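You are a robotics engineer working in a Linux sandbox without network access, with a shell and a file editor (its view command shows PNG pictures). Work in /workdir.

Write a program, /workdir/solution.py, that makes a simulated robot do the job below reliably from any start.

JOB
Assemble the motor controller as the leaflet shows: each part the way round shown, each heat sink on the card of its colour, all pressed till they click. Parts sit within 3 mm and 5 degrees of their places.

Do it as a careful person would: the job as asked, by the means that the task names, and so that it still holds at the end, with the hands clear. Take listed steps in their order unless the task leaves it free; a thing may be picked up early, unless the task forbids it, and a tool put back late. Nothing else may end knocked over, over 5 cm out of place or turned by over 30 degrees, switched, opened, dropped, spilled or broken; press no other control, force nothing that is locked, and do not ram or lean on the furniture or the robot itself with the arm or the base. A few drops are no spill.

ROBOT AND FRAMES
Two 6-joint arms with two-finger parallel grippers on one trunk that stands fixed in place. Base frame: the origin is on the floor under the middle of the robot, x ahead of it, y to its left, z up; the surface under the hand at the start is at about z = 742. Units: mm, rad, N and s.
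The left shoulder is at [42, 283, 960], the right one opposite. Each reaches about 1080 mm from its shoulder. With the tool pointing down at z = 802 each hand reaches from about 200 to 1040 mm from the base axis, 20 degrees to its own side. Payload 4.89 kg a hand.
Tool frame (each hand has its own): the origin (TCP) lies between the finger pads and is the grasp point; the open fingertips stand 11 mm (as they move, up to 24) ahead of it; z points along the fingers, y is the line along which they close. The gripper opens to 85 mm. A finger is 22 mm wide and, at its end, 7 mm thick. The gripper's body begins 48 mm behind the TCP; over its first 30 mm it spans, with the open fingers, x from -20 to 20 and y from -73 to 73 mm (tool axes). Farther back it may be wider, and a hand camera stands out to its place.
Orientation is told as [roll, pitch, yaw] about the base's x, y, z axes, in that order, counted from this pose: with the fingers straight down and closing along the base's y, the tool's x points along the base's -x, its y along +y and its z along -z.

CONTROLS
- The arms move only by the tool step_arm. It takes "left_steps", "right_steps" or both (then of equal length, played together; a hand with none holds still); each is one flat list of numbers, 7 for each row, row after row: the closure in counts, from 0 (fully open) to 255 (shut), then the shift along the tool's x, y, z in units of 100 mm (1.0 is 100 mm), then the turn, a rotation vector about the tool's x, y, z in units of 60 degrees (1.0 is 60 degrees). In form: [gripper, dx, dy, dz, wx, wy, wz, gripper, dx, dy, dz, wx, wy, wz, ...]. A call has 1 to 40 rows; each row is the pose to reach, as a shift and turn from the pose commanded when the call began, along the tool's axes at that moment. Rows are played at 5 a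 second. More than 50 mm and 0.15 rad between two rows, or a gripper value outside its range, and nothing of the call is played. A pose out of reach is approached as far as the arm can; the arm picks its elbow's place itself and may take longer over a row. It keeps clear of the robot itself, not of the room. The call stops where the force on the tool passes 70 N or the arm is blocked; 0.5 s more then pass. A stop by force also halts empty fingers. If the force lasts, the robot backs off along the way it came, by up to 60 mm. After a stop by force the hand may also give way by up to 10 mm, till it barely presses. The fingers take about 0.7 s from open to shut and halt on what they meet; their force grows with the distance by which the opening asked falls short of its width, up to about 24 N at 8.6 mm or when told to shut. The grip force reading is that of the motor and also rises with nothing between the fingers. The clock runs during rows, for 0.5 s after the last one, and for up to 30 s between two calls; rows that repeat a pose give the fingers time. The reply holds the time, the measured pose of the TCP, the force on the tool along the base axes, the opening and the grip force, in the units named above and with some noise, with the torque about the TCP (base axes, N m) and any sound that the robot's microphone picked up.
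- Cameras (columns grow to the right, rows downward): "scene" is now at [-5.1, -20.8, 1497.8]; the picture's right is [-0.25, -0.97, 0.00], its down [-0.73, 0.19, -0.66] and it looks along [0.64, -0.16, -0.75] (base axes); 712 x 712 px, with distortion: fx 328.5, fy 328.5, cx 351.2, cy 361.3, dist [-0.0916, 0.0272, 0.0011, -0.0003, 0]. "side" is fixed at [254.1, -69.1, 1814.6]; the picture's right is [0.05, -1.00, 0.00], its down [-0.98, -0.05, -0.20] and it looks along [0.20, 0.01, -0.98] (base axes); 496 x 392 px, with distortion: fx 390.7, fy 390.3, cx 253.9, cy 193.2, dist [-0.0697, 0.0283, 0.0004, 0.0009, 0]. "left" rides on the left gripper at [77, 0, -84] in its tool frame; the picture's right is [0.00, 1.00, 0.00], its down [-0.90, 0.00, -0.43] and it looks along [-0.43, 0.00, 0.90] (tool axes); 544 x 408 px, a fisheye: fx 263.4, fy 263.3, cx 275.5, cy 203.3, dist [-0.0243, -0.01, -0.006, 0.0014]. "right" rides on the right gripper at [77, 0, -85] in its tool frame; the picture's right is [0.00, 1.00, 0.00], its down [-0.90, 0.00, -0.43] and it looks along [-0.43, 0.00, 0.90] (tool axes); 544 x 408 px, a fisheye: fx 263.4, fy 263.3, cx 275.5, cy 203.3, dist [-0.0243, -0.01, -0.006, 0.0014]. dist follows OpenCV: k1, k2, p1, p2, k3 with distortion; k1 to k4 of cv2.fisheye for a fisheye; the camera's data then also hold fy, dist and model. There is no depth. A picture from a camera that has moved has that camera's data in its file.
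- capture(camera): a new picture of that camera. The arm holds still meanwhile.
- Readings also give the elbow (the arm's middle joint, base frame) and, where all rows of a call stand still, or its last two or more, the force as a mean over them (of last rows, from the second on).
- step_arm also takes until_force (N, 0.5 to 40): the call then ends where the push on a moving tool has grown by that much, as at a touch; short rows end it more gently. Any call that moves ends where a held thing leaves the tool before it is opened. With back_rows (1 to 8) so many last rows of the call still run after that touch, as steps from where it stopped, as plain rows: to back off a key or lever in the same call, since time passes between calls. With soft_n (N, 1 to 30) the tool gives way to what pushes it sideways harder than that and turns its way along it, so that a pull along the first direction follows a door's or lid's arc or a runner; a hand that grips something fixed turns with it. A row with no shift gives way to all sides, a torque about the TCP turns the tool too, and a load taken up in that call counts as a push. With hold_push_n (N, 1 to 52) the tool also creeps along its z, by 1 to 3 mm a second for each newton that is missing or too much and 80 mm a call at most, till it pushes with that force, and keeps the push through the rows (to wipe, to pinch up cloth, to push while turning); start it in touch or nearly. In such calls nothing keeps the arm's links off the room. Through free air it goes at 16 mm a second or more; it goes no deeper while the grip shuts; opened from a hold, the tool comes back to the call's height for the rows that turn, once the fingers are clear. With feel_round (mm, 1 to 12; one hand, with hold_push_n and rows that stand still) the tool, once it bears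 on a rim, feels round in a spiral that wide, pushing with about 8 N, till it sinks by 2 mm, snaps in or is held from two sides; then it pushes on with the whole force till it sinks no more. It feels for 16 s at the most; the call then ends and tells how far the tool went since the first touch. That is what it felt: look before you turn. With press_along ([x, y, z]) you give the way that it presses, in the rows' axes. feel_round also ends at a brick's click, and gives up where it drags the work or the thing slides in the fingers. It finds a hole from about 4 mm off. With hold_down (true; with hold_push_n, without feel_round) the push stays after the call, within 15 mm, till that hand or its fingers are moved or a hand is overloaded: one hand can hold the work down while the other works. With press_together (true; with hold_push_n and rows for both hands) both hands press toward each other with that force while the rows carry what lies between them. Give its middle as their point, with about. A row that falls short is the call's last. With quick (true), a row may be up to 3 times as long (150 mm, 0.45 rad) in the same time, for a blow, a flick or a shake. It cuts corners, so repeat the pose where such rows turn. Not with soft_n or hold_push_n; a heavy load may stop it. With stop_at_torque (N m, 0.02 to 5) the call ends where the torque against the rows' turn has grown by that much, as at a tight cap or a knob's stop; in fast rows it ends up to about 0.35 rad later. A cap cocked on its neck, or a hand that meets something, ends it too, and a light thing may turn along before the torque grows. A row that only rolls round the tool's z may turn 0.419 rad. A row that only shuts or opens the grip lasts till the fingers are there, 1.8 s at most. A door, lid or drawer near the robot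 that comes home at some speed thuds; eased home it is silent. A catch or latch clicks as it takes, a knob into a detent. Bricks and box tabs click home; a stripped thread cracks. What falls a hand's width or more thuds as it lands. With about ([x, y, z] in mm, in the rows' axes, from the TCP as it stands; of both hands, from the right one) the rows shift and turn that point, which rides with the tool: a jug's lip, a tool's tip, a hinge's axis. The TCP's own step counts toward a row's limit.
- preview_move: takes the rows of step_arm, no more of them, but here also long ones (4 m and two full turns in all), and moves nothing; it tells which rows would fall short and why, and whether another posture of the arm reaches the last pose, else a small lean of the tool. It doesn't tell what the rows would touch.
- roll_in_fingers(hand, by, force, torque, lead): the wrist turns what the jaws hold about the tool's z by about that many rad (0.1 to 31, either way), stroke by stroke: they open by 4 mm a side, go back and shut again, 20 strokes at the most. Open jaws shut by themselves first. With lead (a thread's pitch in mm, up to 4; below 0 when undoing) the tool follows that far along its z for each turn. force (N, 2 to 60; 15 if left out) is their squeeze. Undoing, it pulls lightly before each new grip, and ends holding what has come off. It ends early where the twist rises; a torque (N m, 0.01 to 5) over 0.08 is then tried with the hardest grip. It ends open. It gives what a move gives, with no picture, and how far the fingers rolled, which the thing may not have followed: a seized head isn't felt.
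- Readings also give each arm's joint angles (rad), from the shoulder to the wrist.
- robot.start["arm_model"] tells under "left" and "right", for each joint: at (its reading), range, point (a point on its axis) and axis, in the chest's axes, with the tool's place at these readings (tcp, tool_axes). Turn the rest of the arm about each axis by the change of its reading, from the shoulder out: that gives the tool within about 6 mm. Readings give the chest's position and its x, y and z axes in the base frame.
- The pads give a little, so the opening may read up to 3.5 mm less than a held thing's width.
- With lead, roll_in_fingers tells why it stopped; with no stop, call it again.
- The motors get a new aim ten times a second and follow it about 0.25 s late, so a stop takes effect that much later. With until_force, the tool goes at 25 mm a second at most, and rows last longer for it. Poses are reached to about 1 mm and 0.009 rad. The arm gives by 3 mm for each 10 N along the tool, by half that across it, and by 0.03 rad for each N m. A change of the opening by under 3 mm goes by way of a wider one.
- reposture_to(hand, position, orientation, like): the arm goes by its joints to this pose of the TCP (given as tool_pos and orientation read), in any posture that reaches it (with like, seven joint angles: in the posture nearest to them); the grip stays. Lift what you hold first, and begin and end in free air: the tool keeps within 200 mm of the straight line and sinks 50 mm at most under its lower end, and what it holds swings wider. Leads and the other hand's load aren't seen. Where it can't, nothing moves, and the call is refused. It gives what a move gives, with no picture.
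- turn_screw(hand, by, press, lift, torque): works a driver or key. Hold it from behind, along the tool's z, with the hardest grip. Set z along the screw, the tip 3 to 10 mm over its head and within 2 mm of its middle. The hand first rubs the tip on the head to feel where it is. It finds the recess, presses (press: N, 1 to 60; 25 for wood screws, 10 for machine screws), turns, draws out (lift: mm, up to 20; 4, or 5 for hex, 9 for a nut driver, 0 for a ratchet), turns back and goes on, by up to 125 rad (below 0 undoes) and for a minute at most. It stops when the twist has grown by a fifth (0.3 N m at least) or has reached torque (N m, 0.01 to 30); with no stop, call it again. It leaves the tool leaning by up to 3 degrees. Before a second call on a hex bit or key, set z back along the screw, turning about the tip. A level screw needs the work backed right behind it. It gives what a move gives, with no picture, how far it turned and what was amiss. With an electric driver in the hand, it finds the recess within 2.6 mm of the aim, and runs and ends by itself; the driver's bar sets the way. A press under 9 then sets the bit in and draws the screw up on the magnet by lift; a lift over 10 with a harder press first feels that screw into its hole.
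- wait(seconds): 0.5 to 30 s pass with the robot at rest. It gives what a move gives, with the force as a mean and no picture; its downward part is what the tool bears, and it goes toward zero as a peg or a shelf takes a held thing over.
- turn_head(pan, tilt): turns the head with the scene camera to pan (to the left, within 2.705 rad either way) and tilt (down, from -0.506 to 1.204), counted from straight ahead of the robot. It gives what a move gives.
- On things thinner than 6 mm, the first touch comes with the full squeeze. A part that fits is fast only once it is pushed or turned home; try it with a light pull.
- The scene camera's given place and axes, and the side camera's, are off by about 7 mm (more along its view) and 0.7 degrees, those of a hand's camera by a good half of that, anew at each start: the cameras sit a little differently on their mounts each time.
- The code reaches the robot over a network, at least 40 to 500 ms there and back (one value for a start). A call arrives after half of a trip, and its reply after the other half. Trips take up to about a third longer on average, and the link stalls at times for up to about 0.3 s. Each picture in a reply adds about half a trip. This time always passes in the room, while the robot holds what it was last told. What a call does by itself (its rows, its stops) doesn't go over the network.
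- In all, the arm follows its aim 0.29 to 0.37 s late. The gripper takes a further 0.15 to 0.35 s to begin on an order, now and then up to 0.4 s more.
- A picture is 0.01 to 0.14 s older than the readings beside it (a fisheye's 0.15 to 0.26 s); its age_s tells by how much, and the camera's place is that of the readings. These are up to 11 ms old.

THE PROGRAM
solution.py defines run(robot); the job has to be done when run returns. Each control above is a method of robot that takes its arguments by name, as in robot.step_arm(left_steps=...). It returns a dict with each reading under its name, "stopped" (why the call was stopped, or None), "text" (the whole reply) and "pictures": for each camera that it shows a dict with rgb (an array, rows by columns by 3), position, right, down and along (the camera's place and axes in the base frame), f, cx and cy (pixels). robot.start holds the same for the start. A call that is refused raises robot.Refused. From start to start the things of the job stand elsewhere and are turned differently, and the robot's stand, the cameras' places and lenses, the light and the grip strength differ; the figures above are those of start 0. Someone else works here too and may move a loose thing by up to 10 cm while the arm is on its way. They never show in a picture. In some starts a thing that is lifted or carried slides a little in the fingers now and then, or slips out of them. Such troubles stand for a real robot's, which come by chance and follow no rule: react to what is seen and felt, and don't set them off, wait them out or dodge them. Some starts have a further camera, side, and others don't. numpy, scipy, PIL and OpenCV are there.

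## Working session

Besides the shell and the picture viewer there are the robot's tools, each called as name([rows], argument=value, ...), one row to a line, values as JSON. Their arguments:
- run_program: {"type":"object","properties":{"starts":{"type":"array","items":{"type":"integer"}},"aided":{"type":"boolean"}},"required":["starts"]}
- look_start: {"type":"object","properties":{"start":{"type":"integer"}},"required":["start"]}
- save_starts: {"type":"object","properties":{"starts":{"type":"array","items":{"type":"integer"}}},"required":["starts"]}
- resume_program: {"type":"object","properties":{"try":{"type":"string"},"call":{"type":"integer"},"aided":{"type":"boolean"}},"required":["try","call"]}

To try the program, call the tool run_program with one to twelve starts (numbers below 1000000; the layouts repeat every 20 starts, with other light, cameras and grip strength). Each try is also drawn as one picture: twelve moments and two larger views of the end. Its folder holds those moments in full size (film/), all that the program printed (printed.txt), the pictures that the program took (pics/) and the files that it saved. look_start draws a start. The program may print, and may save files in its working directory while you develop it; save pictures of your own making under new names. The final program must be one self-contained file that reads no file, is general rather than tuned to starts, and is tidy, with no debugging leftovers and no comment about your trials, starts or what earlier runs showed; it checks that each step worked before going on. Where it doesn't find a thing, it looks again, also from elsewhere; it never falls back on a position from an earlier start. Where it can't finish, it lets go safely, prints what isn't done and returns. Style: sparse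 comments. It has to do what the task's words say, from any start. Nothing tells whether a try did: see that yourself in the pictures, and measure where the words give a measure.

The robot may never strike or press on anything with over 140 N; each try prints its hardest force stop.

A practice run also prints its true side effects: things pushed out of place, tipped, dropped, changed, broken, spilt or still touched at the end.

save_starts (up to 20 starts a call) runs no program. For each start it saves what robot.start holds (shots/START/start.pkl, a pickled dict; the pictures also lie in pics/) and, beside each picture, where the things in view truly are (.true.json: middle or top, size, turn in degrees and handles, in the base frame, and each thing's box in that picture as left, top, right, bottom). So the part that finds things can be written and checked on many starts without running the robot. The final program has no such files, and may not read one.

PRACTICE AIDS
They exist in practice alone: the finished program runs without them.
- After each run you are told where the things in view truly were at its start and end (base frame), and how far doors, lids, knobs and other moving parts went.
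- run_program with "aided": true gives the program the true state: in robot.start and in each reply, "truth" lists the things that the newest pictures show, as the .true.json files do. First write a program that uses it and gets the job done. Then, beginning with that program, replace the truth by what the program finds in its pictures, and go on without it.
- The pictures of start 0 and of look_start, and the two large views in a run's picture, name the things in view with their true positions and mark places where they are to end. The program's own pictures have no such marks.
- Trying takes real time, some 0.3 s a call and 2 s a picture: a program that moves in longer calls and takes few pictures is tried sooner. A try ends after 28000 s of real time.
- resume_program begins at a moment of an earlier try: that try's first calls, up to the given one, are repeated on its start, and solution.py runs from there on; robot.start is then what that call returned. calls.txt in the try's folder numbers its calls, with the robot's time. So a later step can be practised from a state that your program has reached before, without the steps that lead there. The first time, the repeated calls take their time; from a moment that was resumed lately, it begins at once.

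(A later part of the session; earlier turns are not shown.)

```bash
cd /workdir; cat src/g_job.py
```

```text
SURVEY_STANCES = [(yaw, pitch, 150) for yaw in range(0, 360, 45) for pitch in (5, 30)]
NEAR_STANCES = [(yaw, pitch, 105) for yaw in range(0, 360, 45) for pitch in (0, 25)]
CALIBRATION_STANCES = [(0, 38, 115), (90, 25, 140), (70, -10, 105), (0, 0, 100), (-60, 40, 95), (-90, 5, 140)]
PARKING = {"left": tool((400, 430, 1100)), "right": tool((400, -360, 1170))}
CARRY_HEIGHT = 64.0


class Lookout:
    """Moves the hands about the table and keeps track of what lies where."""

    def __init__(self, robot):
        self.robot, self.sounds, self.bench = robot, [], None
        self.right, self.left = self.arms = [Arm(robot, side, self.sounds) for side in ("right", "left")]
        self.eyes, self.doubts = [], []

    def travel(self, arm, room, goal, load=np.zeros((0, 3)), opening=None):
        """Go up, across and down to a tool pose, clear of all that is known."""
        width = arm.width if opening is None else opening
        points = np.vstack([gripper_points(width, 0)[0], load])

        def above(pose, extra):
            return raised(pose, max(room.table + CARRY_HEIGHT + extra - apply(pose, points)[:, 2].min(), 0))

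        def tightest(stops):
            poses = [pose for a, b in zip(stops, stops[1:]) for pose in arm.path(a, b, 12)]
            return room.clearance(arm, np.array(stops[:1] + poses), width, 0, load).min()

        routes = []
        for extra in (0, 50, 130):
            start, end = above(arm.aim, extra), above(goal, extra)
            hub = shift(*(0.25 * (start[:3, 3] + end[:3, 3]) + (220, 0.2 * arm.base[1], 0.5 * end[2, 3] + 20)))
            turned = [hub @ frame(pose[:3, :3]) for pose in (start, end)]
            routes += [[start, end], [start, hub @ tool((0, 0, 0), heading(start @ frame(TOOL_DOWN))), end], [start, *turned, end]]
        limit = min(4, *(tightest([stop]) - 1 for stop in (above(arm.aim, 0), above(goal, 0))))
        route = next((stops for stops in routes if tightest(stops) >= limit), None) or max(routes, key=tightest)
        if tightest(route) < limit - 6:
            raise Trouble("no clear way")
        if route[0][2, 3] > arm.aim[2, 3] + 1:
            arm.go(route[0], settle=1)
        arm.go(*route[1:], opening=opening)
        if route[-1][2, 3] > goal[2, 3] + 0.5:
            arm.go(goal)

    def park(self, arm):
        if not arm.parked:
            self.travel(arm, Room(self.bench), PARKING[arm.side])
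        arm.parked = True

    def use(self, arm):
        """Make way for an arm, and see to it that its camera's place is known."""
        self.park(self.left if arm is self.right else self.right)
        arm.parked = False
        if not arm.calibrated:
            self.calibrate(arm)

    def best_view(self, arm, room, interest, stances):
        """The reachable view that shows most of what is of interest, and how much that is."""
        interest = cv2.resize(np.float32(interest), None, fx=0.1, fy=0.1, interpolation=cv2.INTER_AREA)
        places = self.bench.cells[5::10, 5::10] + room.table * UP
        nearby = level_grid((-400, -400), (401, 401), 0, 20.0)
        best = 0, None
        for yaw, pitch, height in stances:
            view = tool((0, 0, height), yaw, pitch)
            picture = arm.view(arm.first_view[0], view, 30)
            shown = cv2.erode(np.uint8(Bench.shows_well(picture, nearby)), np.ones((3, 3), np.uint8))
            shown = shown * np.exp(1 - np.linalg.norm(nearby - picture.eye, axis=2) / 300)
            gain = cv2.filter2D(interest, -1, np.float32(shown), borderType=cv2.BORDER_CONSTANT)
            gain *= (1 + 0.1 * view[:3, 0] @ arm.aim[:3, 0]) / (1 + np.linalg.norm(places - arm.aim[:3, 3], axis=2) / 3000)
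            for eye in self.eyes:
                gain *= 1 - 0.6 * np.exp(-((places + picture.eye - eye) ** 2).sum(2) / 70 ** 2)
            better = gain > best[0] + 0.01
            poses = np.tile(view, (better.sum(), 1, 1))
            poses[:, :3, 3] += places[better]
            gain = gain[better] * (room.clearance(arm, poses, 30) > 8)
            if gain.max(initial=0) > best[0]:
                best = gain.max(), poses[gain.argmax()]
        return best

    def overviews(self):
        for arm in self.arms:
            yield arm.picture()
        for pan in (-0.3, 0.1, -0.7):
            self.robot.turn_head(pan=pan, tilt=0.85)
            yield balance(Picture(self.robot.capture(camera="scene")["pictures"]["scene"]))

    def find_board(self):
        boards = (spot_board(picture, TABLE_Z) for picture in self.overviews())
        board = next((board for board in boards if board is not None), None)
        if board is None:
            raise Trouble("the board is not in sight")
        self.bench = Bench(board)
        for arm in self.arms:
            self.bench.mark_bare(balance(arm.view(*arm.first_view)))
        self.use(self.right)

    def calibrate(self, arm):
        """Look at the board from all sides, to find where exactly it and the arm's camera are."""
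        bench, pictures, room = self.bench, [], Room(self.bench)
        for yaw, pitch, height in CALIBRATION_STANCES:
            stances = [(yaw + turn, pitch, height) for turn in (0, -20, 20)]
            gain, view = self.best_view(arm, room, bench.on_plate(bench.cells, -9), stances)
            if gain > 15:
                self.travel(arm, room, view, opening=30)
                pictures.append(arm.picture())
                self.eyes.append(pictures[-1].eye)
        if len(pictures) < 3:
            raise Trouble(f"the {arm.side} hand cannot see enough of the board")
        known = any(other.calibrated for other in self.arms)
        sigma = (0.2, 0.2, 0.2, 1e-3, 1e-3, 1e-3) if known else (10, 10, 2, 1e-3, 1e-3, 0.05)
        board, mount, quality = calibrate(pictures, bench.board, arm.mount, sigma)
        if quality < 0.5:
            raise Trouble("the pictures of the board do not agree")
        arm.mount, arm.calibrated = mount, True
        if not known:
            self.bench = Bench(board)
            self.bench.mark_bare(balance(arm.view(*arm.first_view)))
        for picture in pictures:
            self.bench.take_in(picture)

    def look(self, arm, focus=None):
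        picture = arm.picture()
        self.eyes.append(picture.eye)
        self.bench.take_in(picture, focus)
        return picture

    def explore(self, arm, interest, stances, least, focus=None):
        """Take one more look at what is of interest; gives the picture, or None if no view is worth it."""
        room = Room(self.bench)
        gain, view = self.best_view(arm, room, interest, stances)
        if gain < least:
            return None
        self.use(arm)
        self.travel(arm, room, view, opening=30)
        return self.look(arm, focus)

    def look_about(self, arm, place):
        self.bench.searched &= ~self.bench.around(place, 150)
        self.explore(arm, self.bench.around(place, 70), NEAR_STANCES, 0.1, place)

    def candidates(self, kind):
        def trust(part):
            doubts = sum(np.linalg.norm(part.middle - place) < 15 for place in self.doubts)
            return part.fit - max(np.linalg.norm(part.middle - self.bench.board[:3, 3]) - 420, 0) / 600 - 0.12 * doubts

        return sorted((part for part in self.bench.loose if part.kind is kind and trust(part) > 0.5), key=trust, reverse=True)

    def search(self, wanted):
        """Look over the table until so many parts of each kind are in sight or no new view is left."""
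        bench = self.bench
        area = bench.around(bench.board[:3, 3], 480) & (cv2.dilate(np.uint8(bench.bare), np.ones((101, 101), np.uint8)) > 0)
        for arm in self.arms:
            for _ in range(14):
                if all(sum(part.fit > 0.6 for part in self.candidates(kind)) >= count for kind, count in wanted.items()):
                    return
                if not self.explore(arm, area & ~bench.searched, SURVEY_STANCES, 10):
                    break

    def suspects(self, kind, area, looks):
        """Look over an area for anything of a kind's size and colours; gives the likeliest places."""
        bench = self.bench
        cells = bench.cells[::2, ::2][area[::2, ::2]]
        points = np.concatenate([cells + (bench.table + height) * UP for height in (5, 15, 28, 40)])
        heat, views, shown = np.zeros(len(points)), np.full(len(points), 0.5), np.zeros(area.shape)
        for _ in range(looks):
            picture = self.explore(self.right, area * 0.25 ** shown, SURVEY_STANCES, 5)
            if not picture:
                break
            seen = bench.shows_well(picture, points, False)
            below = np.append(picture.eye[:2], bench.table + 20)
            heat[seen] += Evidence(picture, bench, kind, below, 280, 1.2).heat(points[seen])
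            views += seen
            shown += bench.shows_well(picture, bench.cells + bench.table * UP)
        heat, places = heat / views, []
        while heat.max() > 0.15 and len(places) < 3:
            places.append(points[heat.argmax()])
            heat[np.linalg.norm(points - places[-1], axis=1) < 35] = 0
        return places

    def examine(self, kind, place):
        """Look at a place from above and from three sides; gives the part that lies there, or None."""
        bench, room, views = self.bench, Room(self.bench), []
        poses = np.array([tool(place, yaw, pitch) @ shift(0, 0, -85) for yaw in range(0, 360, 20) for pitch in (-12, 5, 25)])
        arm = max(self.arms, key=lambda arm: min((room.clearance(arm, poses, 70) > 5).sum(), 12))
        poses = poses[room.clearance(arm, poses, 70) > 5]
        if len(poses) < 4:
            return None
        self.use(arm)
        eyes = (poses @ arm.mount)[:, :3, 3]
        novelty = eyes[:, 2] + 20 * poses[:, :3, 0] @ arm.aim[:3, 0]
        for _ in range(4):
            self.travel(arm, room, poses[novelty.argmax()], opening=70)
            picture = arm.picture()
            bench.mark_bare(picture)
            views.append(Evidence(picture, bench, kind, place, 60, 0.8))
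            novelty = np.minimum(novelty, np.linalg.norm(eyes - picture.eye, axis=1))
        points = np.concatenate([level_grid(place - 24, place + 24, bench.table + height, 2.0) for height in range(3, 55, 3)])
        points = points.reshape(-1, 3)
        part = Stray(views, points[np.prod([0.1 + view.heat(points) for view in views], 0).argmax()])
        return part if part.fit > 0.3 else None


class Job(Lookout):
    """Takes the parts one by one and fits them."""

    def __init__(self, robot):
        super().__init__(robot)
        self.effort = 0

    def hunt(self, kind, area, looks):
        """Look for a part that lies anyhow, and move it to an open place on the table."""
        bench, known = self.bench, len(self.candidates(kind))
        places = self.suspects(kind, area, looks)
        if len(self.candidates(kind)) > known:
            return
        bench.loose = [part for part in bench.loose if part.fit > 0.8 or part.certain or part in self.candidates(kind)]
        for part in filter(None, (self.examine(kind, place) for place in places)):
            planner = Planner(bench, part, self.arms)
            if plan := planner.clear_away():
                self.use(plan.arm)
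                bench.upset.add(kind)
                return self.set_down(plan.arm, planner.room, kind, self.pick(part, plan, planner.room), plan.goal)

    def locate(self, kind):
        """The parts of a kind that are in sight; while one is missing, the search gets ever wider."""
        bench = self.bench
        wanted = bench.needs(kind) if kind in bench.upset else 1
        self.search({kind: wanted})
        while len(self.candidates(kind)) < wanted and self.effort < 4:
            self.effort += 1
            if self.effort in (1, 3):
                self.hunt(kind, bench.on_plate(bench.cells, 25), 3)
            elif self.effort == 2:
                bench.upset.add(kind)
                bench.searched[:], self.doubts = False, []
            else:
                table = cv2.morphologyEx(np.uint8(bench.bare), cv2.MORPH_CLOSE, np.ones((35, 35), np.uint8)) > 0
                self.hunt(kind, table & bench.around(bench.board[:3, 3], 400), 10)
            self.search({kind: wanted})
        if not self.candidates(kind):
            raise Trouble(f"no {kind.name} is in sight")
        return self.candidates(kind)

    def plan_for(self, part, foot, reluctance):
        planner = Planner(self.bench, part, self.arms)
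        return planner.choose(foot, reluctance), planner.room

    def approach(self, kind, foot, reluctance):
        """Find a part and a grip on it, and hover over it with a close look taken; gives the part, plan and room."""
        bench = self.bench
        for part in self.locate(kind):
            plan, room = self.plan_for(part, foot, reluctance)
            if plan:
                break
        else:
            part = self.candidates(kind)[0]
            unknown = bench.around(part.middle, 170) & ~bench.bare | bench.around(part.middle, 40)
            any(self.explore(arm, unknown, NEAR_STANCES + SURVEY_STANCES, 0.5, part.middle) for arm in self.arms)
            self.doubts.append(part.middle)
            raise Trouble(f"no room to grip the {kind.name}")
        for _ in range(4):
            arm = plan.arm
            self.use(arm)
            views = [view for view in plan.looks if room.clearance(arm, view[None], plan.width, 8)[0] > 2
                     and all(np.linalg.norm((view @ arm.mount)[:3, 3] - eye) > 12 for eye in self.eyes)]
            if views:
                self.travel(arm, room, views[0], opening=max(plan.width + 16, 45))
                self.look(arm, part.middle)
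            else:
                self.look_about(arm, part.middle)
            near = [other for other in self.candidates(kind) if np.linalg.norm(other.middle - part.middle) < 120]
            if not any(other.certain for other in near):
                self.doubts.append(part.middle)
            if not near:
                raise Trouble(f"the {kind.name} is not where it was seen")
            part = min(near, key=lambda other: np.linalg.norm(other.middle - part.middle))
            plan, room = self.plan_for(part, foot, reluctance)
            if not plan:
                raise Trouble(f"no room to grip the {kind.name}")
            if plan.arm is arm and part.certain and np.array_equal(part.eye, self.eyes[-1]):
                return part, plan, room
        raise Trouble(f"no clear look at the {kind.name}")

    def pick(self, part, plan, room):
        """Grip the part; gives its pose in the tool frame."""
        arm, kind, rough = plan.arm, part.kind, plan.grips.rough
        spare = room.clearance(arm, plan.pick[None], plan.width, PLAY)[0]
        self.travel(arm, room, raised(plan.pick, 36), opening=plan.width + 2 * (PLAY + min(spare - 1, 4.5)))
        arm.reach(raised(plan.pick, 36))
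        self.effort, self.eyes = 0, []
        for _ in range(2):
            arm.aim = arm.pose
            if not arm.move(plan.pick, until_force=5) or arm.pose[2, 3] < plan.pick[2, 3] + 1:
                break
        if arm.stopped and arm.pose[2, 3] > plan.pick[2, 3] + (5 if rough else 1.5):
            arm.move(raised(arm.aim, 45))
            raise Trouble(f"a finger met something over the {kind.name}")
        arm.grip(0)
        self.bench.take_away(part)
        if not arm.holds or (abs(arm.width - plan.width + 1) > 2.5 and not rough):
            arm.grip(arm.width + 8)
            arm.move(raised(arm.aim, 50))
            self.look_about(arm, part.middle)
            raise Trouble(f"the fingers missed the {kind.name}")
        held = inv(arm.pose) @ part.pose @ inv(plan.grips.square)
        return held if rough else squared(kind, held)

    def carry(self, arm, room, kind, held, goal):
        """Bring the held part to a pose."""
        self.travel(arm, room, goal @ inv(held), apply(held, kind.shape.corners))
        if not arm.holds:
            raise Trouble(f"the {kind.name} slipped out")

    def set_down(self, arm, room, kind, held, goal):
        self.carry(arm, room, kind, held, raised(goal, 14))
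        arm.move(raised(goal, -8) @ inv(held), until_force=2, step=2.5, settle=0)
        place = apply(arm.pose @ held, kind.shape.centre)
        arm.grip(arm.width + 12)
        arm.move(raised(arm.aim, 55))
        self.look_about(arm, place)

    def check_grip(self, picture, kind, held):
        """The held part's pose in the tool frame as the picture shows it."""
        sigma = 1.5, 0.5, 0.8, 0.01, 0.04, 0.01
        pose, quality = refine([picture], kind.shape, picture.tool @ held, sigma, picture.tool)
        self.quality = quality
        return inv(picture.tool) @ pose

    def insert(self, arm, room, kind, held, foot, goal):
        """Put the held part into its seat and let go of it."""
        bench = self.bench
        turn = min(kind.turns, key=lambda t: angle(inv(goal) @ bench.board @ spin("z", t)))
        place = shift(*foot) @ (frame(bench.board[:3, :3].T @ goal[:3, :3]) if kind.round else spin("z", turn))
        self.carry(arm, room, kind, held, raised(bench.board @ place, kind.depth + 10))
        for _ in range(3):
            picture = arm.picture()
            held = self.check_grip(picture, kind, held)
            picture.blinds.append((kind.shape, arm.pose @ held))
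            sigma = 1.5, 1.5, 0.3, 0.002, 0.002, 0.004
            board, self.board_quality = refine([picture], bench.assembly(foot, 75), bench.board, sigma, reaches=(3, 2, 1.5))
            seated = board @ place @ inv(held)
            arm.reach(raised(seated, kind.depth + 3))
            arm.aim = arm.pose
            arm.move(raised(seated, -2), until_force=4, step=3, settle=0)
            for force in (14, 20):
                on_rim = arm.pose[2, 3] > seated[2, 3] + kind.depth - 2.5 and not self.clicked
                feel = {"feel_round": 1.5 if kind.name == "processor" else 3} if on_rim else {}
                arm.play([arm.aim] * (3 if feel else 6), hold_push_n=force, press_along=list(map(float, -arm.aim[2, :3])), **feel)
                if self.clicked:
                    break
            if self.clicked or arm.pose[2, 3] < seated[2, 3] + 0.4 * kind.depth:
                arm.grip(arm.width + 2 * PLAY + 0.2)
                arm.move(raised(arm.aim, 30), settle=1)
                return
            arm.go(raised(seated, kind.depth + 10))
        raise Trouble(f"the {kind.name} does not go in")

    @property
    def clicked(self):
        text = " ".join(self.sounds)
        return text.rfind("snap") > text.rfind("pop")

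    def press_home(self, arm, kind, foot):
        """Press on a part in its seat with the shut fingertips until it clicks."""
        room, top = Room(self.bench), self.bench.board @ shift(*foot) @ shift(0, 0, kind.top)
        poses = np.array([top @ tool((0, 0, fingertip(0)), yaw) for yaw in (0, 180)])
        pose = poses[(np.minimum(room.clearance(arm, poses, 0), 3) + poses[:, :3, 0] @ arm.aim[:3, 0]).argmax()]
        self.travel(arm, room, raised(pose, 14), opening=0)
        arm.move(raised(pose, -3), until_force=6, step=3, settle=0)
        for force in (20, 35):
            arm.play([arm.aim] * 6, hold_push_n=force)
            if self.clicked:
                break
        arm.move(raised(arm.aim, 30), settle=1)
        if not self.clicked:
            raise Trouble(f"the {kind.name} does not click")

    def attempt(self, kind, foot, reluctance):
        """Fetch a part and click it into its seat, or bring it nearer to that; gives whether it is fitted."""
        part, plan, room = self.approach(kind, foot, reluctance)
        arm, held = plan.arm, self.pick(part, plan, room)
        self.sounds.clear()
        try:
            if not plan.direct:
                self.set_down(arm, room, kind, held, plan.goal)
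                return False
            self.insert(arm, room, kind, held, foot, plan.goal)
            if not self.clicked:
                self.press_home(arm, kind, foot)
            return True
        except Trouble:
            self.bench.upset.add(kind)
            if arm.holds:
                spot = next(Planner(self.bench, part, [arm]).clear_spots(1))
                self.set_down(arm, room, kind, held, shift(*(spot[:2, 3] - part.middle[:2])) @ part.pose)
            else:
                self.look_about(arm, arm.pose[:3, 3])
            raise

    def fit(self, kind, foot):
        self.effort, self.eyes, self.doubts, moves = 0, [], [], 0
        trouble = Trouble(f"the {kind.name} cannot be gripped the right way round")
        for _ in range(14):
            try:
                if self.attempt(kind, foot, 0.4 * (1 + moves)):
                    self.bench.fitted.append((kind, foot))
                    return
                moves += 1
            except Trouble as why:
                trouble = why
                self.let_go()
        raise trouble

    def let_go(self):
        """Lower whatever a hand still holds till it rests on something, and leave it there."""
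        for arm in self.arms:
            if arm.holds:
                arm.move(raised(arm.aim, self.bench.table - arm.aim[2, 3]), until_force=3, step=4, settle=0)
                arm.grip(arm.width + 8)
                arm.move(raised(arm.aim, 60))

    def prepare(self):
        for tries_left in (2, 1, 0):
            try:
                if not self.right.calibrated:
                    self.find_board()
                return self.search({kind: self.bench.needs(kind) for kind in KINDS.values()})
            except Trouble:
                if not tries_left and not self.right.calibrated:
                    raise

    def withdraw(self):
        for arm in self.arms if self.bench else ():
            with contextlib.suppress(Trouble):
                self.let_go()
                self.park(arm)


def squared(kind, held):
    """Where a part comes to lie in the tool frame once the pads have shut on it."""
    middle = (kind.hold_low + kind.hold_high) / 2
    across = max((s * held[:3, axis] for axis in (0, 1) for s in (-1, 1)), key=lambda v: v[1])
    turn = np.eye(3) if kind.round else Rotation.align_vectors([(0, 1, 0)], [across])[0].as_matrix()
    return frame(turn @ held[:3, :3], apply(held, middle) * (1, 0, 1)) @ shift(*-middle)


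def run(robot):
    job, to_do = Job(robot), list(STEPS)
    try:
        job.prepare()
        while to_do:
            name, foot = to_do[0]
            job.fit(KINDS[name], foot)
            del to_do[0]
    except Trouble as why:
        print(f"Stopped: {why}. Not fitted: {', '.join(name for name, _ in to_do)}.")
    job.withdraw()
```

```bash
cd /workdir; cat src/a_geom.py src/b_models.py
```

```text
import contextlib
import functools

import cv2
import numpy as np
from scipy.spatial import ConvexHull
from scipy.spatial.transform import Rotation

UP = np.array([0.0, 0.0, 1.0])
TOOL_DOWN = np.diag([-1.0, 1.0, -1.0])
PAINTS = {
    "table": (128, 168, 192), "dark": (42, 45, 48), "white": (225, 228, 225), "steel": (180, 188, 188),
    "mirror": (160, 195, 215), "print": (165, 172, 178), "gold": (190, 165, 90), "red": (165, 38, 36),
    "purple": (92, 48, 140), "blue": (33, 68, 145), "green": (70, 180, 95), "orange": (230, 128, 48),
    "yellow": (222, 196, 45), "teal": (28, 138, 142), "board": (50, 125, 75), "pink": (240, 160, 190),
}
PAINT = {name: i for i, name in enumerate(PAINTS)}
COLOURS = np.array(list(PAINTS.values()), np.float32)


def frame(turn=np.eye(3), place=(0, 0, 0)):
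    T = np.eye(4)
    T[:3, :3] = turn
    T[:3, 3] = place
    return T


def shift(x=0.0, y=0.0, z=0.0):
    return frame(place=(x, y, z))


def spin(axis, degrees):
    return frame(Rotation.from_euler(axis, degrees, degrees=True).as_matrix())


def twist(x):
    return frame(Rotation.from_rotvec(x[3:6]).as_matrix(), x[:3])


def inv(T):
    return frame(T[:3, :3].T, -T[:3, :3].T @ T[:3, 3])


def apply(T, points):
    return np.asarray(points, float) @ T[:3, :3].T + T[:3, 3]


def unit(v):
    return v / (np.linalg.norm(v, axis=-1, keepdims=True) + 1e-12)


def rotvec(T):
    return Rotation.from_matrix(T[:3, :3]).as_rotvec()


def angle(T):
    return np.degrees(np.linalg.norm(rotvec(T)))


def heading(T):
    return np.degrees(np.arctan2(T[1, 0], T[0, 0]))


def wrap(degrees):
    return (degrees + 180) % 360 - 180


def tool(place, yaw=0.0, pitch=0.0):
    return shift(*place) @ spin("z", yaw) @ spin("y", pitch) @ frame(TOOL_DOWN)


class Picture:
    """A camera picture with its lens model and its pose in the base frame."""

    def __init__(self, data, pose=None):
        self.rgb = np.asarray(data["rgb"], np.float32)
        self.focal = np.array([data["f"], data.get("fy", data["f"])])
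        self.centre = np.array([data["cx"], data["cy"]])
        self.dist = np.append(np.asarray(data.get("dist", []), float), np.zeros(5))[:5]
        self.fisheye = data.get("model") == "fisheye"
        axes = np.array([data["right"], data["down"], data["along"]], float).T
        self.pose = frame(Rotation.from_matrix(axes).as_matrix(), data["position"]) if pose is None else pose
        self.blinds, self.backdrops = [], []

    @property
    def eye(self):
        return self.pose[:3, 3]

    def lens(self, q):
        k = self.dist
        if self.fisheye:
            r = np.hypot(q[..., 0], q[..., 1]) + 1e-9
            a = np.arctan2(r, q[..., 2])
            s = a * a
            xy = q[..., :2] * (a * (1 + s * (k[0] + s * (k[1] + s * (k[2] + s * k[3])))) / r)[..., None]
        else:
            xy = np.clip(q[..., :2] / np.maximum(q[..., 2:], 1e-3), -2, 2)
            s = (xy ** 2).sum(-1)
            xy = xy * (1 + s * (k[0] + s * (k[1] + s * k[4])))[..., None]
        return xy * self.focal + self.centre

    def project(self, points):
        return self.lens(apply(inv(self.pose), points))

    def inside(self, uv, margin=3):
        h, w = self.rgb.shape[:2]
        ok = (uv[..., 0] > margin) & (uv[..., 0] < w - margin) & (uv[..., 1] > margin) & (uv[..., 1] < h - margin)
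        if self.fisheye:
            ok &= np.linalg.norm(uv - self.centre, axis=-1) < 0.97 * self.focal[0]
        return ok

    def sees(self, points, against_table=False):
        """Which points lie in the picture and are not hidden; if asked, with no backdrop behind them either."""
        flat = np.reshape(points, (-1, 3))
        ok = self.inside(self.project(flat))
        for things, limit in ((self.blinds, 1), (self.backdrops, 1e3 if against_table else 1)):
            for shape, pose in things:
                back = inv(pose)
                eye = apply(back, self.eye)
                ok[ok] = shape.cast(eye, apply(back, flat[ok]) - eye)[0] > limit
        return ok.reshape(np.shape(points)[:-1])

    def sample(self, uv):
        uv = uv.astype(np.float32)
        return cv2.remap(self.rgb, uv[..., 0], uv[..., 1], cv2.INTER_CUBIC, borderMode=cv2.BORDER_REPLICATE)


def box(size, z, paint, at=(0, 0), bevel=0.0, drum=False, sharp=True):
    """A block (or an upright drum) of a shape; z is its foot and top."""
    return ((*at, (z[0] + z[1]) / 2), (size[0] / 2, size[1] / 2, (z[1] - z[0]) / 2), PAINT[paint], bevel, drum, sharp)


class Shape:
    """A solid made of blocks and drums, with points along its edges."""

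    def __init__(self, pieces, spacing=1.5):
        self.pieces = pieces
        self.mid, self.half, self.paint, self.bevel, self.drum, self.sharp = map(np.array, zip(*pieces))
        self.low, self.high = (self.mid - self.half).min(0), (self.mid + self.half).max(0)
        self.centre, self.size = (self.low + self.high) / 2, self.high - self.low
        self.radius = np.linalg.norm(self.size) / 2
        signs = np.array([[x, y, z] for x in (-1, 1) for y in (-1, 1) for z in (-1, 1)])
        self.corners = (self.mid[:, None] + self.half[:, None] * signs).reshape(-1, 3)
        rows = [row for i in np.flatnonzero(self.sharp) for row in self._edges(i, spacing)]
        if rows:
            self.point, self.along, self.face1, self.face2, self.owner, self.crease = map(np.array, zip(*rows))

    def _edges(self, i, spacing):
        mid, half, eye = self.mid[i], self.half[i], np.eye(3)

        def stations(h):
            n = int((2 * h - 1.0) / spacing + 0.6)
            return (np.arange(n) - (n - 1) / 2) * spacing

        if self.drum[i]:
            n = max(8, int(2 * np.pi * half[0] / spacing))
            for a in np.arange(n) * 2 * np.pi / n:
                out, before, after = (np.array([np.cos(b), np.sin(b), 0]) for b in (a, a - np.pi / n, a + np.pi / n))
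                for s in (-1, 1):
                    yield mid + out * half[0] + s * UP * half[2], np.cross(UP, out), out, s * UP, i, True
                for t in stations(half[2]):
                    yield mid + out * half[0] + t * UP, UP, before, after, i, False
            return
        for a, b, c in ((0, 1, 2), (1, 2, 0), (2, 0, 1)):
            for sb in (-1, 1):
                for sc in (-1, 1) if half[2] > 0.1 or a == 1 else (1,) if a == 0 else ():
                    if half[2] <= 0.1 and a == 1 and sb < 0:
                        continue
                    for t in stations(half[a]):
                        place = mid + eye[a] * t + eye[b] * half[b] * sb + eye[c] * half[c] * sc
                        yield place, eye[a], eye[b] * sb, eye[c] * sc, i, True

    def cast(self, eye, rays):
        """First hit of each ray: its length in rays (inf for none), the piece and the face's axis."""
        rays = np.where(np.abs(rays) < 1e-6, 1e-6, rays).astype(np.float32)
        step = 1 / rays.T
        best = np.full(len(rays), np.inf, np.float32)
        piece = np.full(len(rays), -1)
        axis = np.zeros(len(rays), int)
        for i, (mid, half) in enumerate(zip((self.mid - eye).astype(np.float32), self.half.astype(np.float32))):
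            middle, spread = mid[:, None] * step, half[:, None] * np.abs(step)
            if self.drum[i]:
                flat = (rays[:, :2] ** 2).sum(1)
                middle[:2] = rays[:, :2] @ mid[:2] / flat
                room = half[0] ** 2 - (rays[:, 0] * mid[1] - rays[:, 1] * mid[0]) ** 2 / flat
                spread[:2] = np.sign(room) * np.sqrt(np.abs(room) / flat)
            enter = middle - spread
            near = enter.max(0)
            hit = np.flatnonzero((near < (middle + spread).min(0)) & (near < best) & (near > 0))
            best[hit], piece[hit], axis[hit] = near[hit], i, enter[:, hit].argmax(0)
        return best, piece, axis

    def shade(self, piece, axis, pose, ground):
        light = 0.58 + 0.42 * np.abs(pose[2, :3])
        return np.where((piece >= 0)[:, None], COLOURS[self.paint[piece]] * light[axis][:, None], ground)

    def outline(self, picture, pose, ground=None):
        """The edge points that the picture should show, their directions and the colour step across them."""
        eye = apply(inv(pose), picture.eye)
        sight = unit(self.point - eye)
        front1, front2 = (sight * self.face1).sum(1) < 0, (sight * self.face2).sum(1) < 0
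        keep = np.flatnonzero((front1 != front2) | (front1 & self.crease))
        point, along, sight, rim = self.point[keep], self.along[keep], sight[keep], (front1 != front2)[keep]
        out = self.face1[keep] + self.face2[keep]
        across = unit(np.cross(sight, along))
        flip = np.where((across * out).sum(1) < 0, -1, 1)[:, None]
        across, along = across * flip, along * flip
        point = point + self.bevel[self.owner[keep]][:, None] * (np.where(rim[:, None], across, unit(out)) - out)
        gap = 0.3 + 0.4 * self.bevel[self.owner[keep]][:, None]
        reach = np.linalg.norm(point - eye, axis=1)
        (t1, piece1, axis1), (t2, piece2, axis2) = (self.cast(eye, point + s * gap * across - eye) for s in (-1, 1))
        back = np.full(3, np.nan) if ground is None else ground
        step = self.shade(piece2, axis2, pose, back) - self.shade(piece1, axis1, pose, back)
        ok = (piece1 == self.owner[keep]) & ((1 - np.minimum(t1, t2)) * reach < 2.5)
        ok &= ~(np.abs(step).max(1) < 12) & (np.abs((sight * along).sum(1)) < 0.9)
        ok &= picture.sees(apply(pose, point))
        return point[ok], along[ok], across[ok], step[ok]


def find_edges(picture, shape, pose, reach, ground=None):
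    """Search across each edge of the shape; gives model points, picture points, normals and weights."""
    point, along, across, step = shape.outline(picture, pose, ground)
    if len(point) < 4:
        return point, np.zeros((len(point), 2)), np.zeros((len(point), 2)), np.zeros(len(point))
    uv = picture.project(apply(pose, point))
    tangent = unit(picture.project(apply(pose, point + 0.1 * along)) - uv)
    normal = tangent[:, ::-1] * [1, -1]
    normal *= np.sign(((picture.project(apply(pose, point + 0.1 * across)) - uv) * normal).sum(1))[:, None]
    offsets = np.arange(-2 * reach - 4, 2 * reach + 5) / 2
    line = uv[:, None] + offsets[:, None] * normal[:, None]
    profile = sum(picture.sample(line + t * tangent[:, None]) for t in (-1, 0, 1)) / 3
    slope = (profile[:, 3:-1] - profile[:, 1:-3]) / 2 + (profile[:, 4:] - profile[:, :-4]) / 4
    contrast = np.linalg.norm(slope, axis=2)
    known = np.nan_to_num(np.linalg.norm(step, axis=1)) > 70
    agree = (slope * unit(np.nan_to_num(step))[:, None]).sum(2) / (contrast + 1e-6)
    contrast = contrast * np.where(known[:, None], np.clip(0.5 + agree, 0.05, 1), 1)
    left, middle, right = contrast[:, :-2], contrast[:, 1:-1], contrast[:, 2:]
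    offsets = offsets[3:-3]
    merit = np.where((middle >= left) & (middle > right), np.sqrt(middle), 0) * np.exp(-(offsets / (1.3 * reach)) ** 2)
    pick = np.arange(len(point)), merit.argmax(1)
    left, middle, right = left[pick], middle[pick], right[pick]
    found = offsets[pick[1]] + 0.25 * np.clip((right - left) / (2 * middle - left - right + 1e-6), -1, 1)
    weight = np.where(merit[pick] > 0, np.clip((middle - 4) / 25, 0, 1), 0)
    return point, uv + found[:, None] * normal, normal, weight


def solve(misfit, x, sigma, scale, rounds=4):
    """Robust Gauss-Newton; misfit gives residuals and weights, sigma is the prior spread about zero."""
    x, sigma = np.array(x, float), np.asarray(sigma, float)
    steps = np.minimum(sigma, 1) * 1e-3
    for _ in range(rounds):
        r, weight = misfit(x)
        J = np.stack([(misfit(x + d)[0] - r) / h for d, h in zip(np.diag(steps), steps)], 1)
        weight = weight / (1 + (r / scale) ** 2) ** 2
        x -= np.linalg.solve(J.T @ (J * weight[:, None]) + np.diag(sigma ** -2.0), J.T @ (weight * r) + x / sigma ** 2)
    return x


def edge_gaps(picture, pose, edges):
    point, uv, normal, _ = edges
    return ((picture.project(apply(pose, point)) - uv) * normal).sum(1)


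def refine(pictures, shape, pose, sigma, axes=np.eye(4), reaches=(4, 3, 2, 1.5), ground=None, start=None):
    """Fit a shape's pose to edges. It may shift and turn about its middle, along the given axes, by about sigma."""
    pivot = frame(axes[:3, :3], apply(pose, shape.centre))
    local = inv(pivot) @ pose
    x = np.zeros(6) if start is None else np.array(start, float)
    sigma = np.maximum(sigma, 1e-4)

    def placed(x):
        return pivot @ twist(x) @ local

    def misfit(x):
        return np.concatenate([edge_gaps(p, placed(x), e) for p, e in zip(pictures, edges)]), weight

    for reach in reaches:
        edges = [find_edges(p, shape, placed(x), reach, ground) for p in pictures]
        weight = np.concatenate([e[3] for e in edges])
        if weight.sum() < 4:
            return placed(x), 0.0
        x = solve(misfit, x, sigma, 0.6 * reach, 3)
    return placed(x), float(np.mean(np.minimum(2 * weight, 1) * (np.abs(misfit(x)[0]) < 0.8)))


TABLE_Z = 742.0
BOARD_HEIGHT = 21.6
CARD_COLOURS = ("red", "purple", "blue")


def mark(size, z, paint, at):
    return box(size, (z, z + 0.1), paint, at, sharp=False)


def board_shape():
    pieces = [box((240, 150), (-1.6, 0), "board"), box((18.3, 13.3), (0, 9), "orange", (76, 58))]
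    for u, paint in zip((-90, -42, 6), CARD_COLOURS):
        pieces += [box((24.3, 13.3), (0, 9), "green", (u, 58)), box((24.2, 13.8), (0, 0.1), paint, (u, 11.8)),
                   box((24.9, 8.9), (0, 8.5), "dark", (u, 28)), box((16.9, 8.9), (0, 8.5), "dark", (u, -4))]
    pieces += [box((24.3, 18.3), (0, 9), "white", (54, v)) for v in (20, -16, -52)]
    for v, paint in ((20, "red"), (-12, "yellow")):
        pieces += [box((24, 9), (0, 9), "dark", (98, v)), box((16.3, 6.8), (0, 0.1), paint, (98, v - 8.4))]
    pieces += [box((42, 3.9), (0, 8.5), "dark", (-88, -49 + s * 7.62)) for s in (-1, 1)]
    pieces += [box((13.9, 4.9), (0, 8.5), "dark", (-34, -38.5)), box((23.9, 4.9), (0, 8.5), "dark", (-34, -59.5))]
    for at in ((12, -50), (98, -48)):
        pieces += [box((12.2, 12.2), (0, 6.9), "steel", at), box((6, 6), (6.9, 17), "steel", at, drum=True, sharp=False)]
    pieces += [box((8, 8), (0, 12), "dark", at, drum=True, sharp=False) for at in ((37, 59), (51, 59), (104, 51))]
    return Shape(pieces, 2.5)


def terminal(paint, width, poles, pitch):
    holes = [box((3, 4), (21, 21.1), "dark", ((i - (poles - 1) / 2) * pitch, 0)) for i in range(poles)]
    return [box((width, 13), (8, 21), paint, bevel=0.8), box((width - 2, 9), (0, 8), paint, bevel=0.3), *holes]


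def card(paint):
    pieces = [box((34, 44), (8.5, 10.1), paint), box((32.6, 17.4), (10.1, 13), "dark", bevel=0.3),
              box((21, 5), (0, 8.5), "dark", (0, 16)), box((13, 5), (0, 8.5), "dark", (0, -16)),
              box((7.4, 7.4), (10.1, 13.5), "yellow", (8, -17), bevel=0.4), mark((3.5, 3.5), 13.5, "white", (8, -17)),
              mark((19, 5.5), 13, "print", (0, 0)), mark((30, 2), 10.1, "white", (0, -11)),
              mark((4, 6), 10.1, "white", (-11, -17))]
    for u in (-9, 9):
        pieces += [box((6, 6), (10.1, 15.9), "dark", (u, 17.8), drum=True),
                   box((4.6, 4.6), (15.9, 16), "steel", (u, 17.8), drum=True)]
    return pieces


def heat_sink(paint):
    return [box((30, 20), (3, 5.2), paint), *(box((30, 1.3), (0, 3), paint, (0, s * 9.35)) for s in (-1, 1)),
            *(box((1.2, 20), (5.2, 16), paint, ((i - 3.5) * 4.11, 0)) for i in range(8))]


def relay():
    return [box((22, 16), (8, 28), "dark", bevel=1), *(box((1.1, 10), (0, 8), "gold", (u, 0)) for u in (-7, 7)),
            mark((16.5, 3.4), 28, "print", (0, 2.5)), mark((10, 3.4), 28, "print", (0, -2.7))]


def fuse(paint):
    return [box((18.5, 3.8), (6.4, 17.3), paint, bevel=0.4), box((19, 5), (17.3, 19), paint, bevel=0.3),
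            *(box((5, 0.7), (0, 6.4), "steel", (u, 0)) for u in (-4.7, 4.7))]


def processor():
    pieces = [box((45, 18), (8.5, 10.1), "teal"), box((8.7, 7.8), (10.1, 14), "steel", (-19.1, 0), bevel=0.6),
              box((3.2, 5.2), (10.1, 11.8), "white", (14.2, 0)),
              box((8, 8), (10.1, 11), "dark", (2, 0), drum=True, sharp=False)]
    for v in (-7.62, 7.62):
        pieces += [box((38.4, 2.5), (6, 8.5), "dark", (0, v)), box((37, 0.7), (0, 6), "gold", (0, v), sharp=False)]
    return pieces


def display():
    return [box((28, 28), (8.5, 9.9), "white"), box((26.5, 19.3), (9.9, 12), "dark", (0, -2)),
            box((12, 2.2), (9.9, 10.8), "orange", (0, -12.7)),
            box((10, 2.4), (0, 8.5), "dark", (0, 10.5)), box((20, 2.4), (0, 8.5), "dark", (0, -10.5))]


def knob():
    return [box((18, 18), (0.2, 15.8), "mirror", drum=True), box((18, 18), (15.8, 16), "steel", drum=True),
            box((18, 18), (0, 0.2), "steel", drum=True), box((6, 6), (-0.1, 0), "dark", drum=True)]


class Kind:
    """A sort of part. Its first piece is what the pads hold, unless hold gives other heights."""

    def __init__(self, name, pieces, paint, turns, axes=(0, 1), hold=None, depth=8.0):
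        self.name, self.paint, self.turns, self.axes, self.depth = name, paint, turns, axes, depth
        self.shape = Shape(pieces, 1.0)
        self.hold_low, self.hold_high = self.shape.mid[0] - self.shape.half[0], self.shape.mid[0] + self.shape.half[0]
        if hold:
            self.hold_low[2], self.hold_high[2] = hold
        self.round = bool(self.shape.drum[0])
        self.block = Shape([box(self.shape.size, (0, self.shape.high[2]), paint, self.shape.centre[:2], sharp=False)])
        self.top = (self.shape.mid + self.shape.half)[(np.abs(self.shape.mid) < self.shape.half + 6)[:, :2].all(1), 2].max()
        self.rests, self.skin = self._rests(), self._skin()

    def _skin(self):
        """Points spread evenly over its outside, from its middle, with their normals and paints."""
        shape, skin = self.shape, []
        cell = np.sqrt((shape.size * np.roll(shape.size, 1)).sum() / 200)
        steps = [(np.arange(n) + 0.5 - n / 2) * size / n for size in shape.size for n in [int(size / cell + 1)]]
        for normal in np.vstack([np.eye(3), -np.eye(3)]):
            targets = np.stack(np.meshgrid(*(s if n == 0 else [0] for s, n in zip(steps, normal))), -1).reshape(-1, 3)
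            rays = targets - 500 * normal
            far, piece, _ = shape.cast(shape.centre + 500 * normal, rays)
            skin += [(500 * normal + t * ray, normal, shape.paint[i]) for t, ray, i in zip(far, rays, piece) if i >= 0]
        points, normals, paints = zip(*skin)
        return np.float32(points), np.float32(normals), np.array(paints)

    def _rests(self):
        """The ways in which it can lie on the table, each with its middle over the origin; upright first."""
        shape = self.shape
        volume = shape.half.prod(1)
        weight_centre = volume @ shape.mid / volume.sum()
        hull = ConvexHull(shape.corners)
        rests = []
        for plane in sorted(hull.equations, key=lambda e: e[2]):
            down = plane[:3]
            on = shape.corners[np.abs(shape.corners @ down + plane[3]) < 0.25]
            turn = frame(Rotation.align_vectors([-UP], [down])[0].as_matrix())
            foot = apply(turn, on - weight_centre)[:, :2].astype(np.float32)
            twins = [apply(spin("z", a), down) for a in self.turns]
            if any(r[2, :3] @ d < -0.99 for r in rests for d in twins):
                continue
            if cv2.pointPolygonTest(cv2.convexHull(foot), (0, 0), True) > 0.7:
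                middle = apply(turn, shape.centre)
                rests.append(shift(-middle[0], -middle[1], -plane[3]) @ turn)
        return rests


HALF_TURNS, ALL_TURNS = (0, 180), tuple(range(0, 360, 30))
BOARD = board_shape()
BASE = Shape([box((241, 151), (-2, -0.1), "board", sharp=False),
              box((260.4, 166.4), (-BOARD_HEIGHT, 6 - BOARD_HEIGHT), "steel", sharp=False)])
KINDS = {kind.name: kind for kind in [
    Kind("green terminal", terminal("green", 22, 4, 5), "green", HALF_TURNS),
    Kind("orange terminal", terminal("orange", 16, 2, 7), "orange", HALF_TURNS),
    *(Kind(c + " card", card(c), c, (0,)) for c in CARD_COLOURS),
    *(Kind(c + " heat sink", heat_sink(c), c, HALF_TURNS, hold=(3, 16), depth=3.0) for c in CARD_COLOURS),
    Kind("relay", relay(), "dark", (0,)),
    *(Kind(c + " fuse", fuse(c), c, HALF_TURNS, hold=(6.4, 19), depth=6.4) for c in ("red", "yellow")),
    Kind("display", display(), "dark", (0,)),
    Kind("processor", processor(), "teal", (0,), axes=(1, 0), depth=6.0),
    Kind("knob", knob(), "steel", ALL_TURNS, axes=(1,), depth=10.0),
]}

# The leaflet's steps in order: each part and where its foot ends up in the board's frame.
STEPS = [
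    *(("green terminal", (u, 58, 1)) for u in (-90, -42, 6)), ("orange terminal", (76, 58, 1)),
    *((c + " card", (u, 12, 0.5)) for c, u in zip(CARD_COLOURS, (-90, -42, 6))),
    *((c + " heat sink", (u, 12, 10.5)) for c, u in zip(CARD_COLOURS, (-90, -42, 6))),
    *(("relay", (54, v, 1)) for v in (20, -16, -52)),
    ("red fuse", (98, 20, 2.6)), ("yellow fuse", (98, -12, 2.6)),
    ("display", (-34, -49, 0.5)), ("processor", (-88, -49, 2.5)),
    ("knob", (12, -50, 7)), ("knob", (98, -48, 7)),
]


def fingertip(width):
    """How far the fingertips stand ahead of the TCP."""
    return float(np.interp(width, (0, 18.4, 32.4, 45.5, 64.9, 85.1), (24.2, 24.3, 23.3, 21.7, 17.7, 10.9)))


def gripper_shape(width):
    """What the gripper hides from its own camera, in the tool frame."""
    tip, half = fingertip(width), width / 2
    pieces = [box((50, 110), (-130, -44), "dark", sharp=False)]
    for s in (-1, 1):
        pieces += [box((23, 8.2), (tip - 38, tip + 0.3), "dark", (0, s * (half + 3.7)), sharp=False),
                   box((17, 7), (tip - 38, tip - 5), "dark", (0, s * (half + 10.5)), sharp=False),
                   box((40, 34), (-60, tip - 35), "dark", (0, s * (half + 16)), sharp=False),
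                   box((34, 40), (-100, tip - 46), "dark", (0, s * (half + 36)), sharp=False)]
    return Shape(pieces)


@functools.lru_cache(16)
def gripper_points(width, play):
    """Points and radii that enclose the gripper while each finger moves out by play, in the tool frame."""
    tip, half = fingertip(width), width / 2
    pad = [(x, s) for x, s in ((0, 0), (3, 0), (6, 0), (8.5, 0.7), (10.3, 2.5), *((11, s) for s in range(5, 40, 4)))]
    finger = [(x, half + y, tip - s, 0) for x, s in pad for y in (0.5, 4 + play / 2, 7.5 + play)]
    finger += [(x, half + play + np.interp(s, (5.5, 10, 48), (8.5, 12.5, 33)), tip - s, 0)
               for x in (0, 4, 7.5) for s in (5.5, 8, 10, 13, 17, 21, 26, 31, 37)]
    finger += [(x, y, z, 5) for z, span in ((tip - 44, half + play + 27), (-42, half + play + 36), (-58, 62), (-78, 66))
               for x in (0, 15) for y in np.linspace(span, half if z > -50 else 0, 4)]
    points = {(sx * x, sy * y, z, r) for x, y, z, r in finger for sx in (-1, 1) for sy in (-1, 1)}
    points |= {(32 * np.cos(a), 32 * np.sin(a), z, 8) for a in np.arange(12) * np.pi / 6 for z in (-84, -105, -130)}
    points |= {(80, 0, -90, 25), (55, 0, -100, 20)}
    points = np.array(sorted(points))
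    return points[:, :3], points[:, 3]
```

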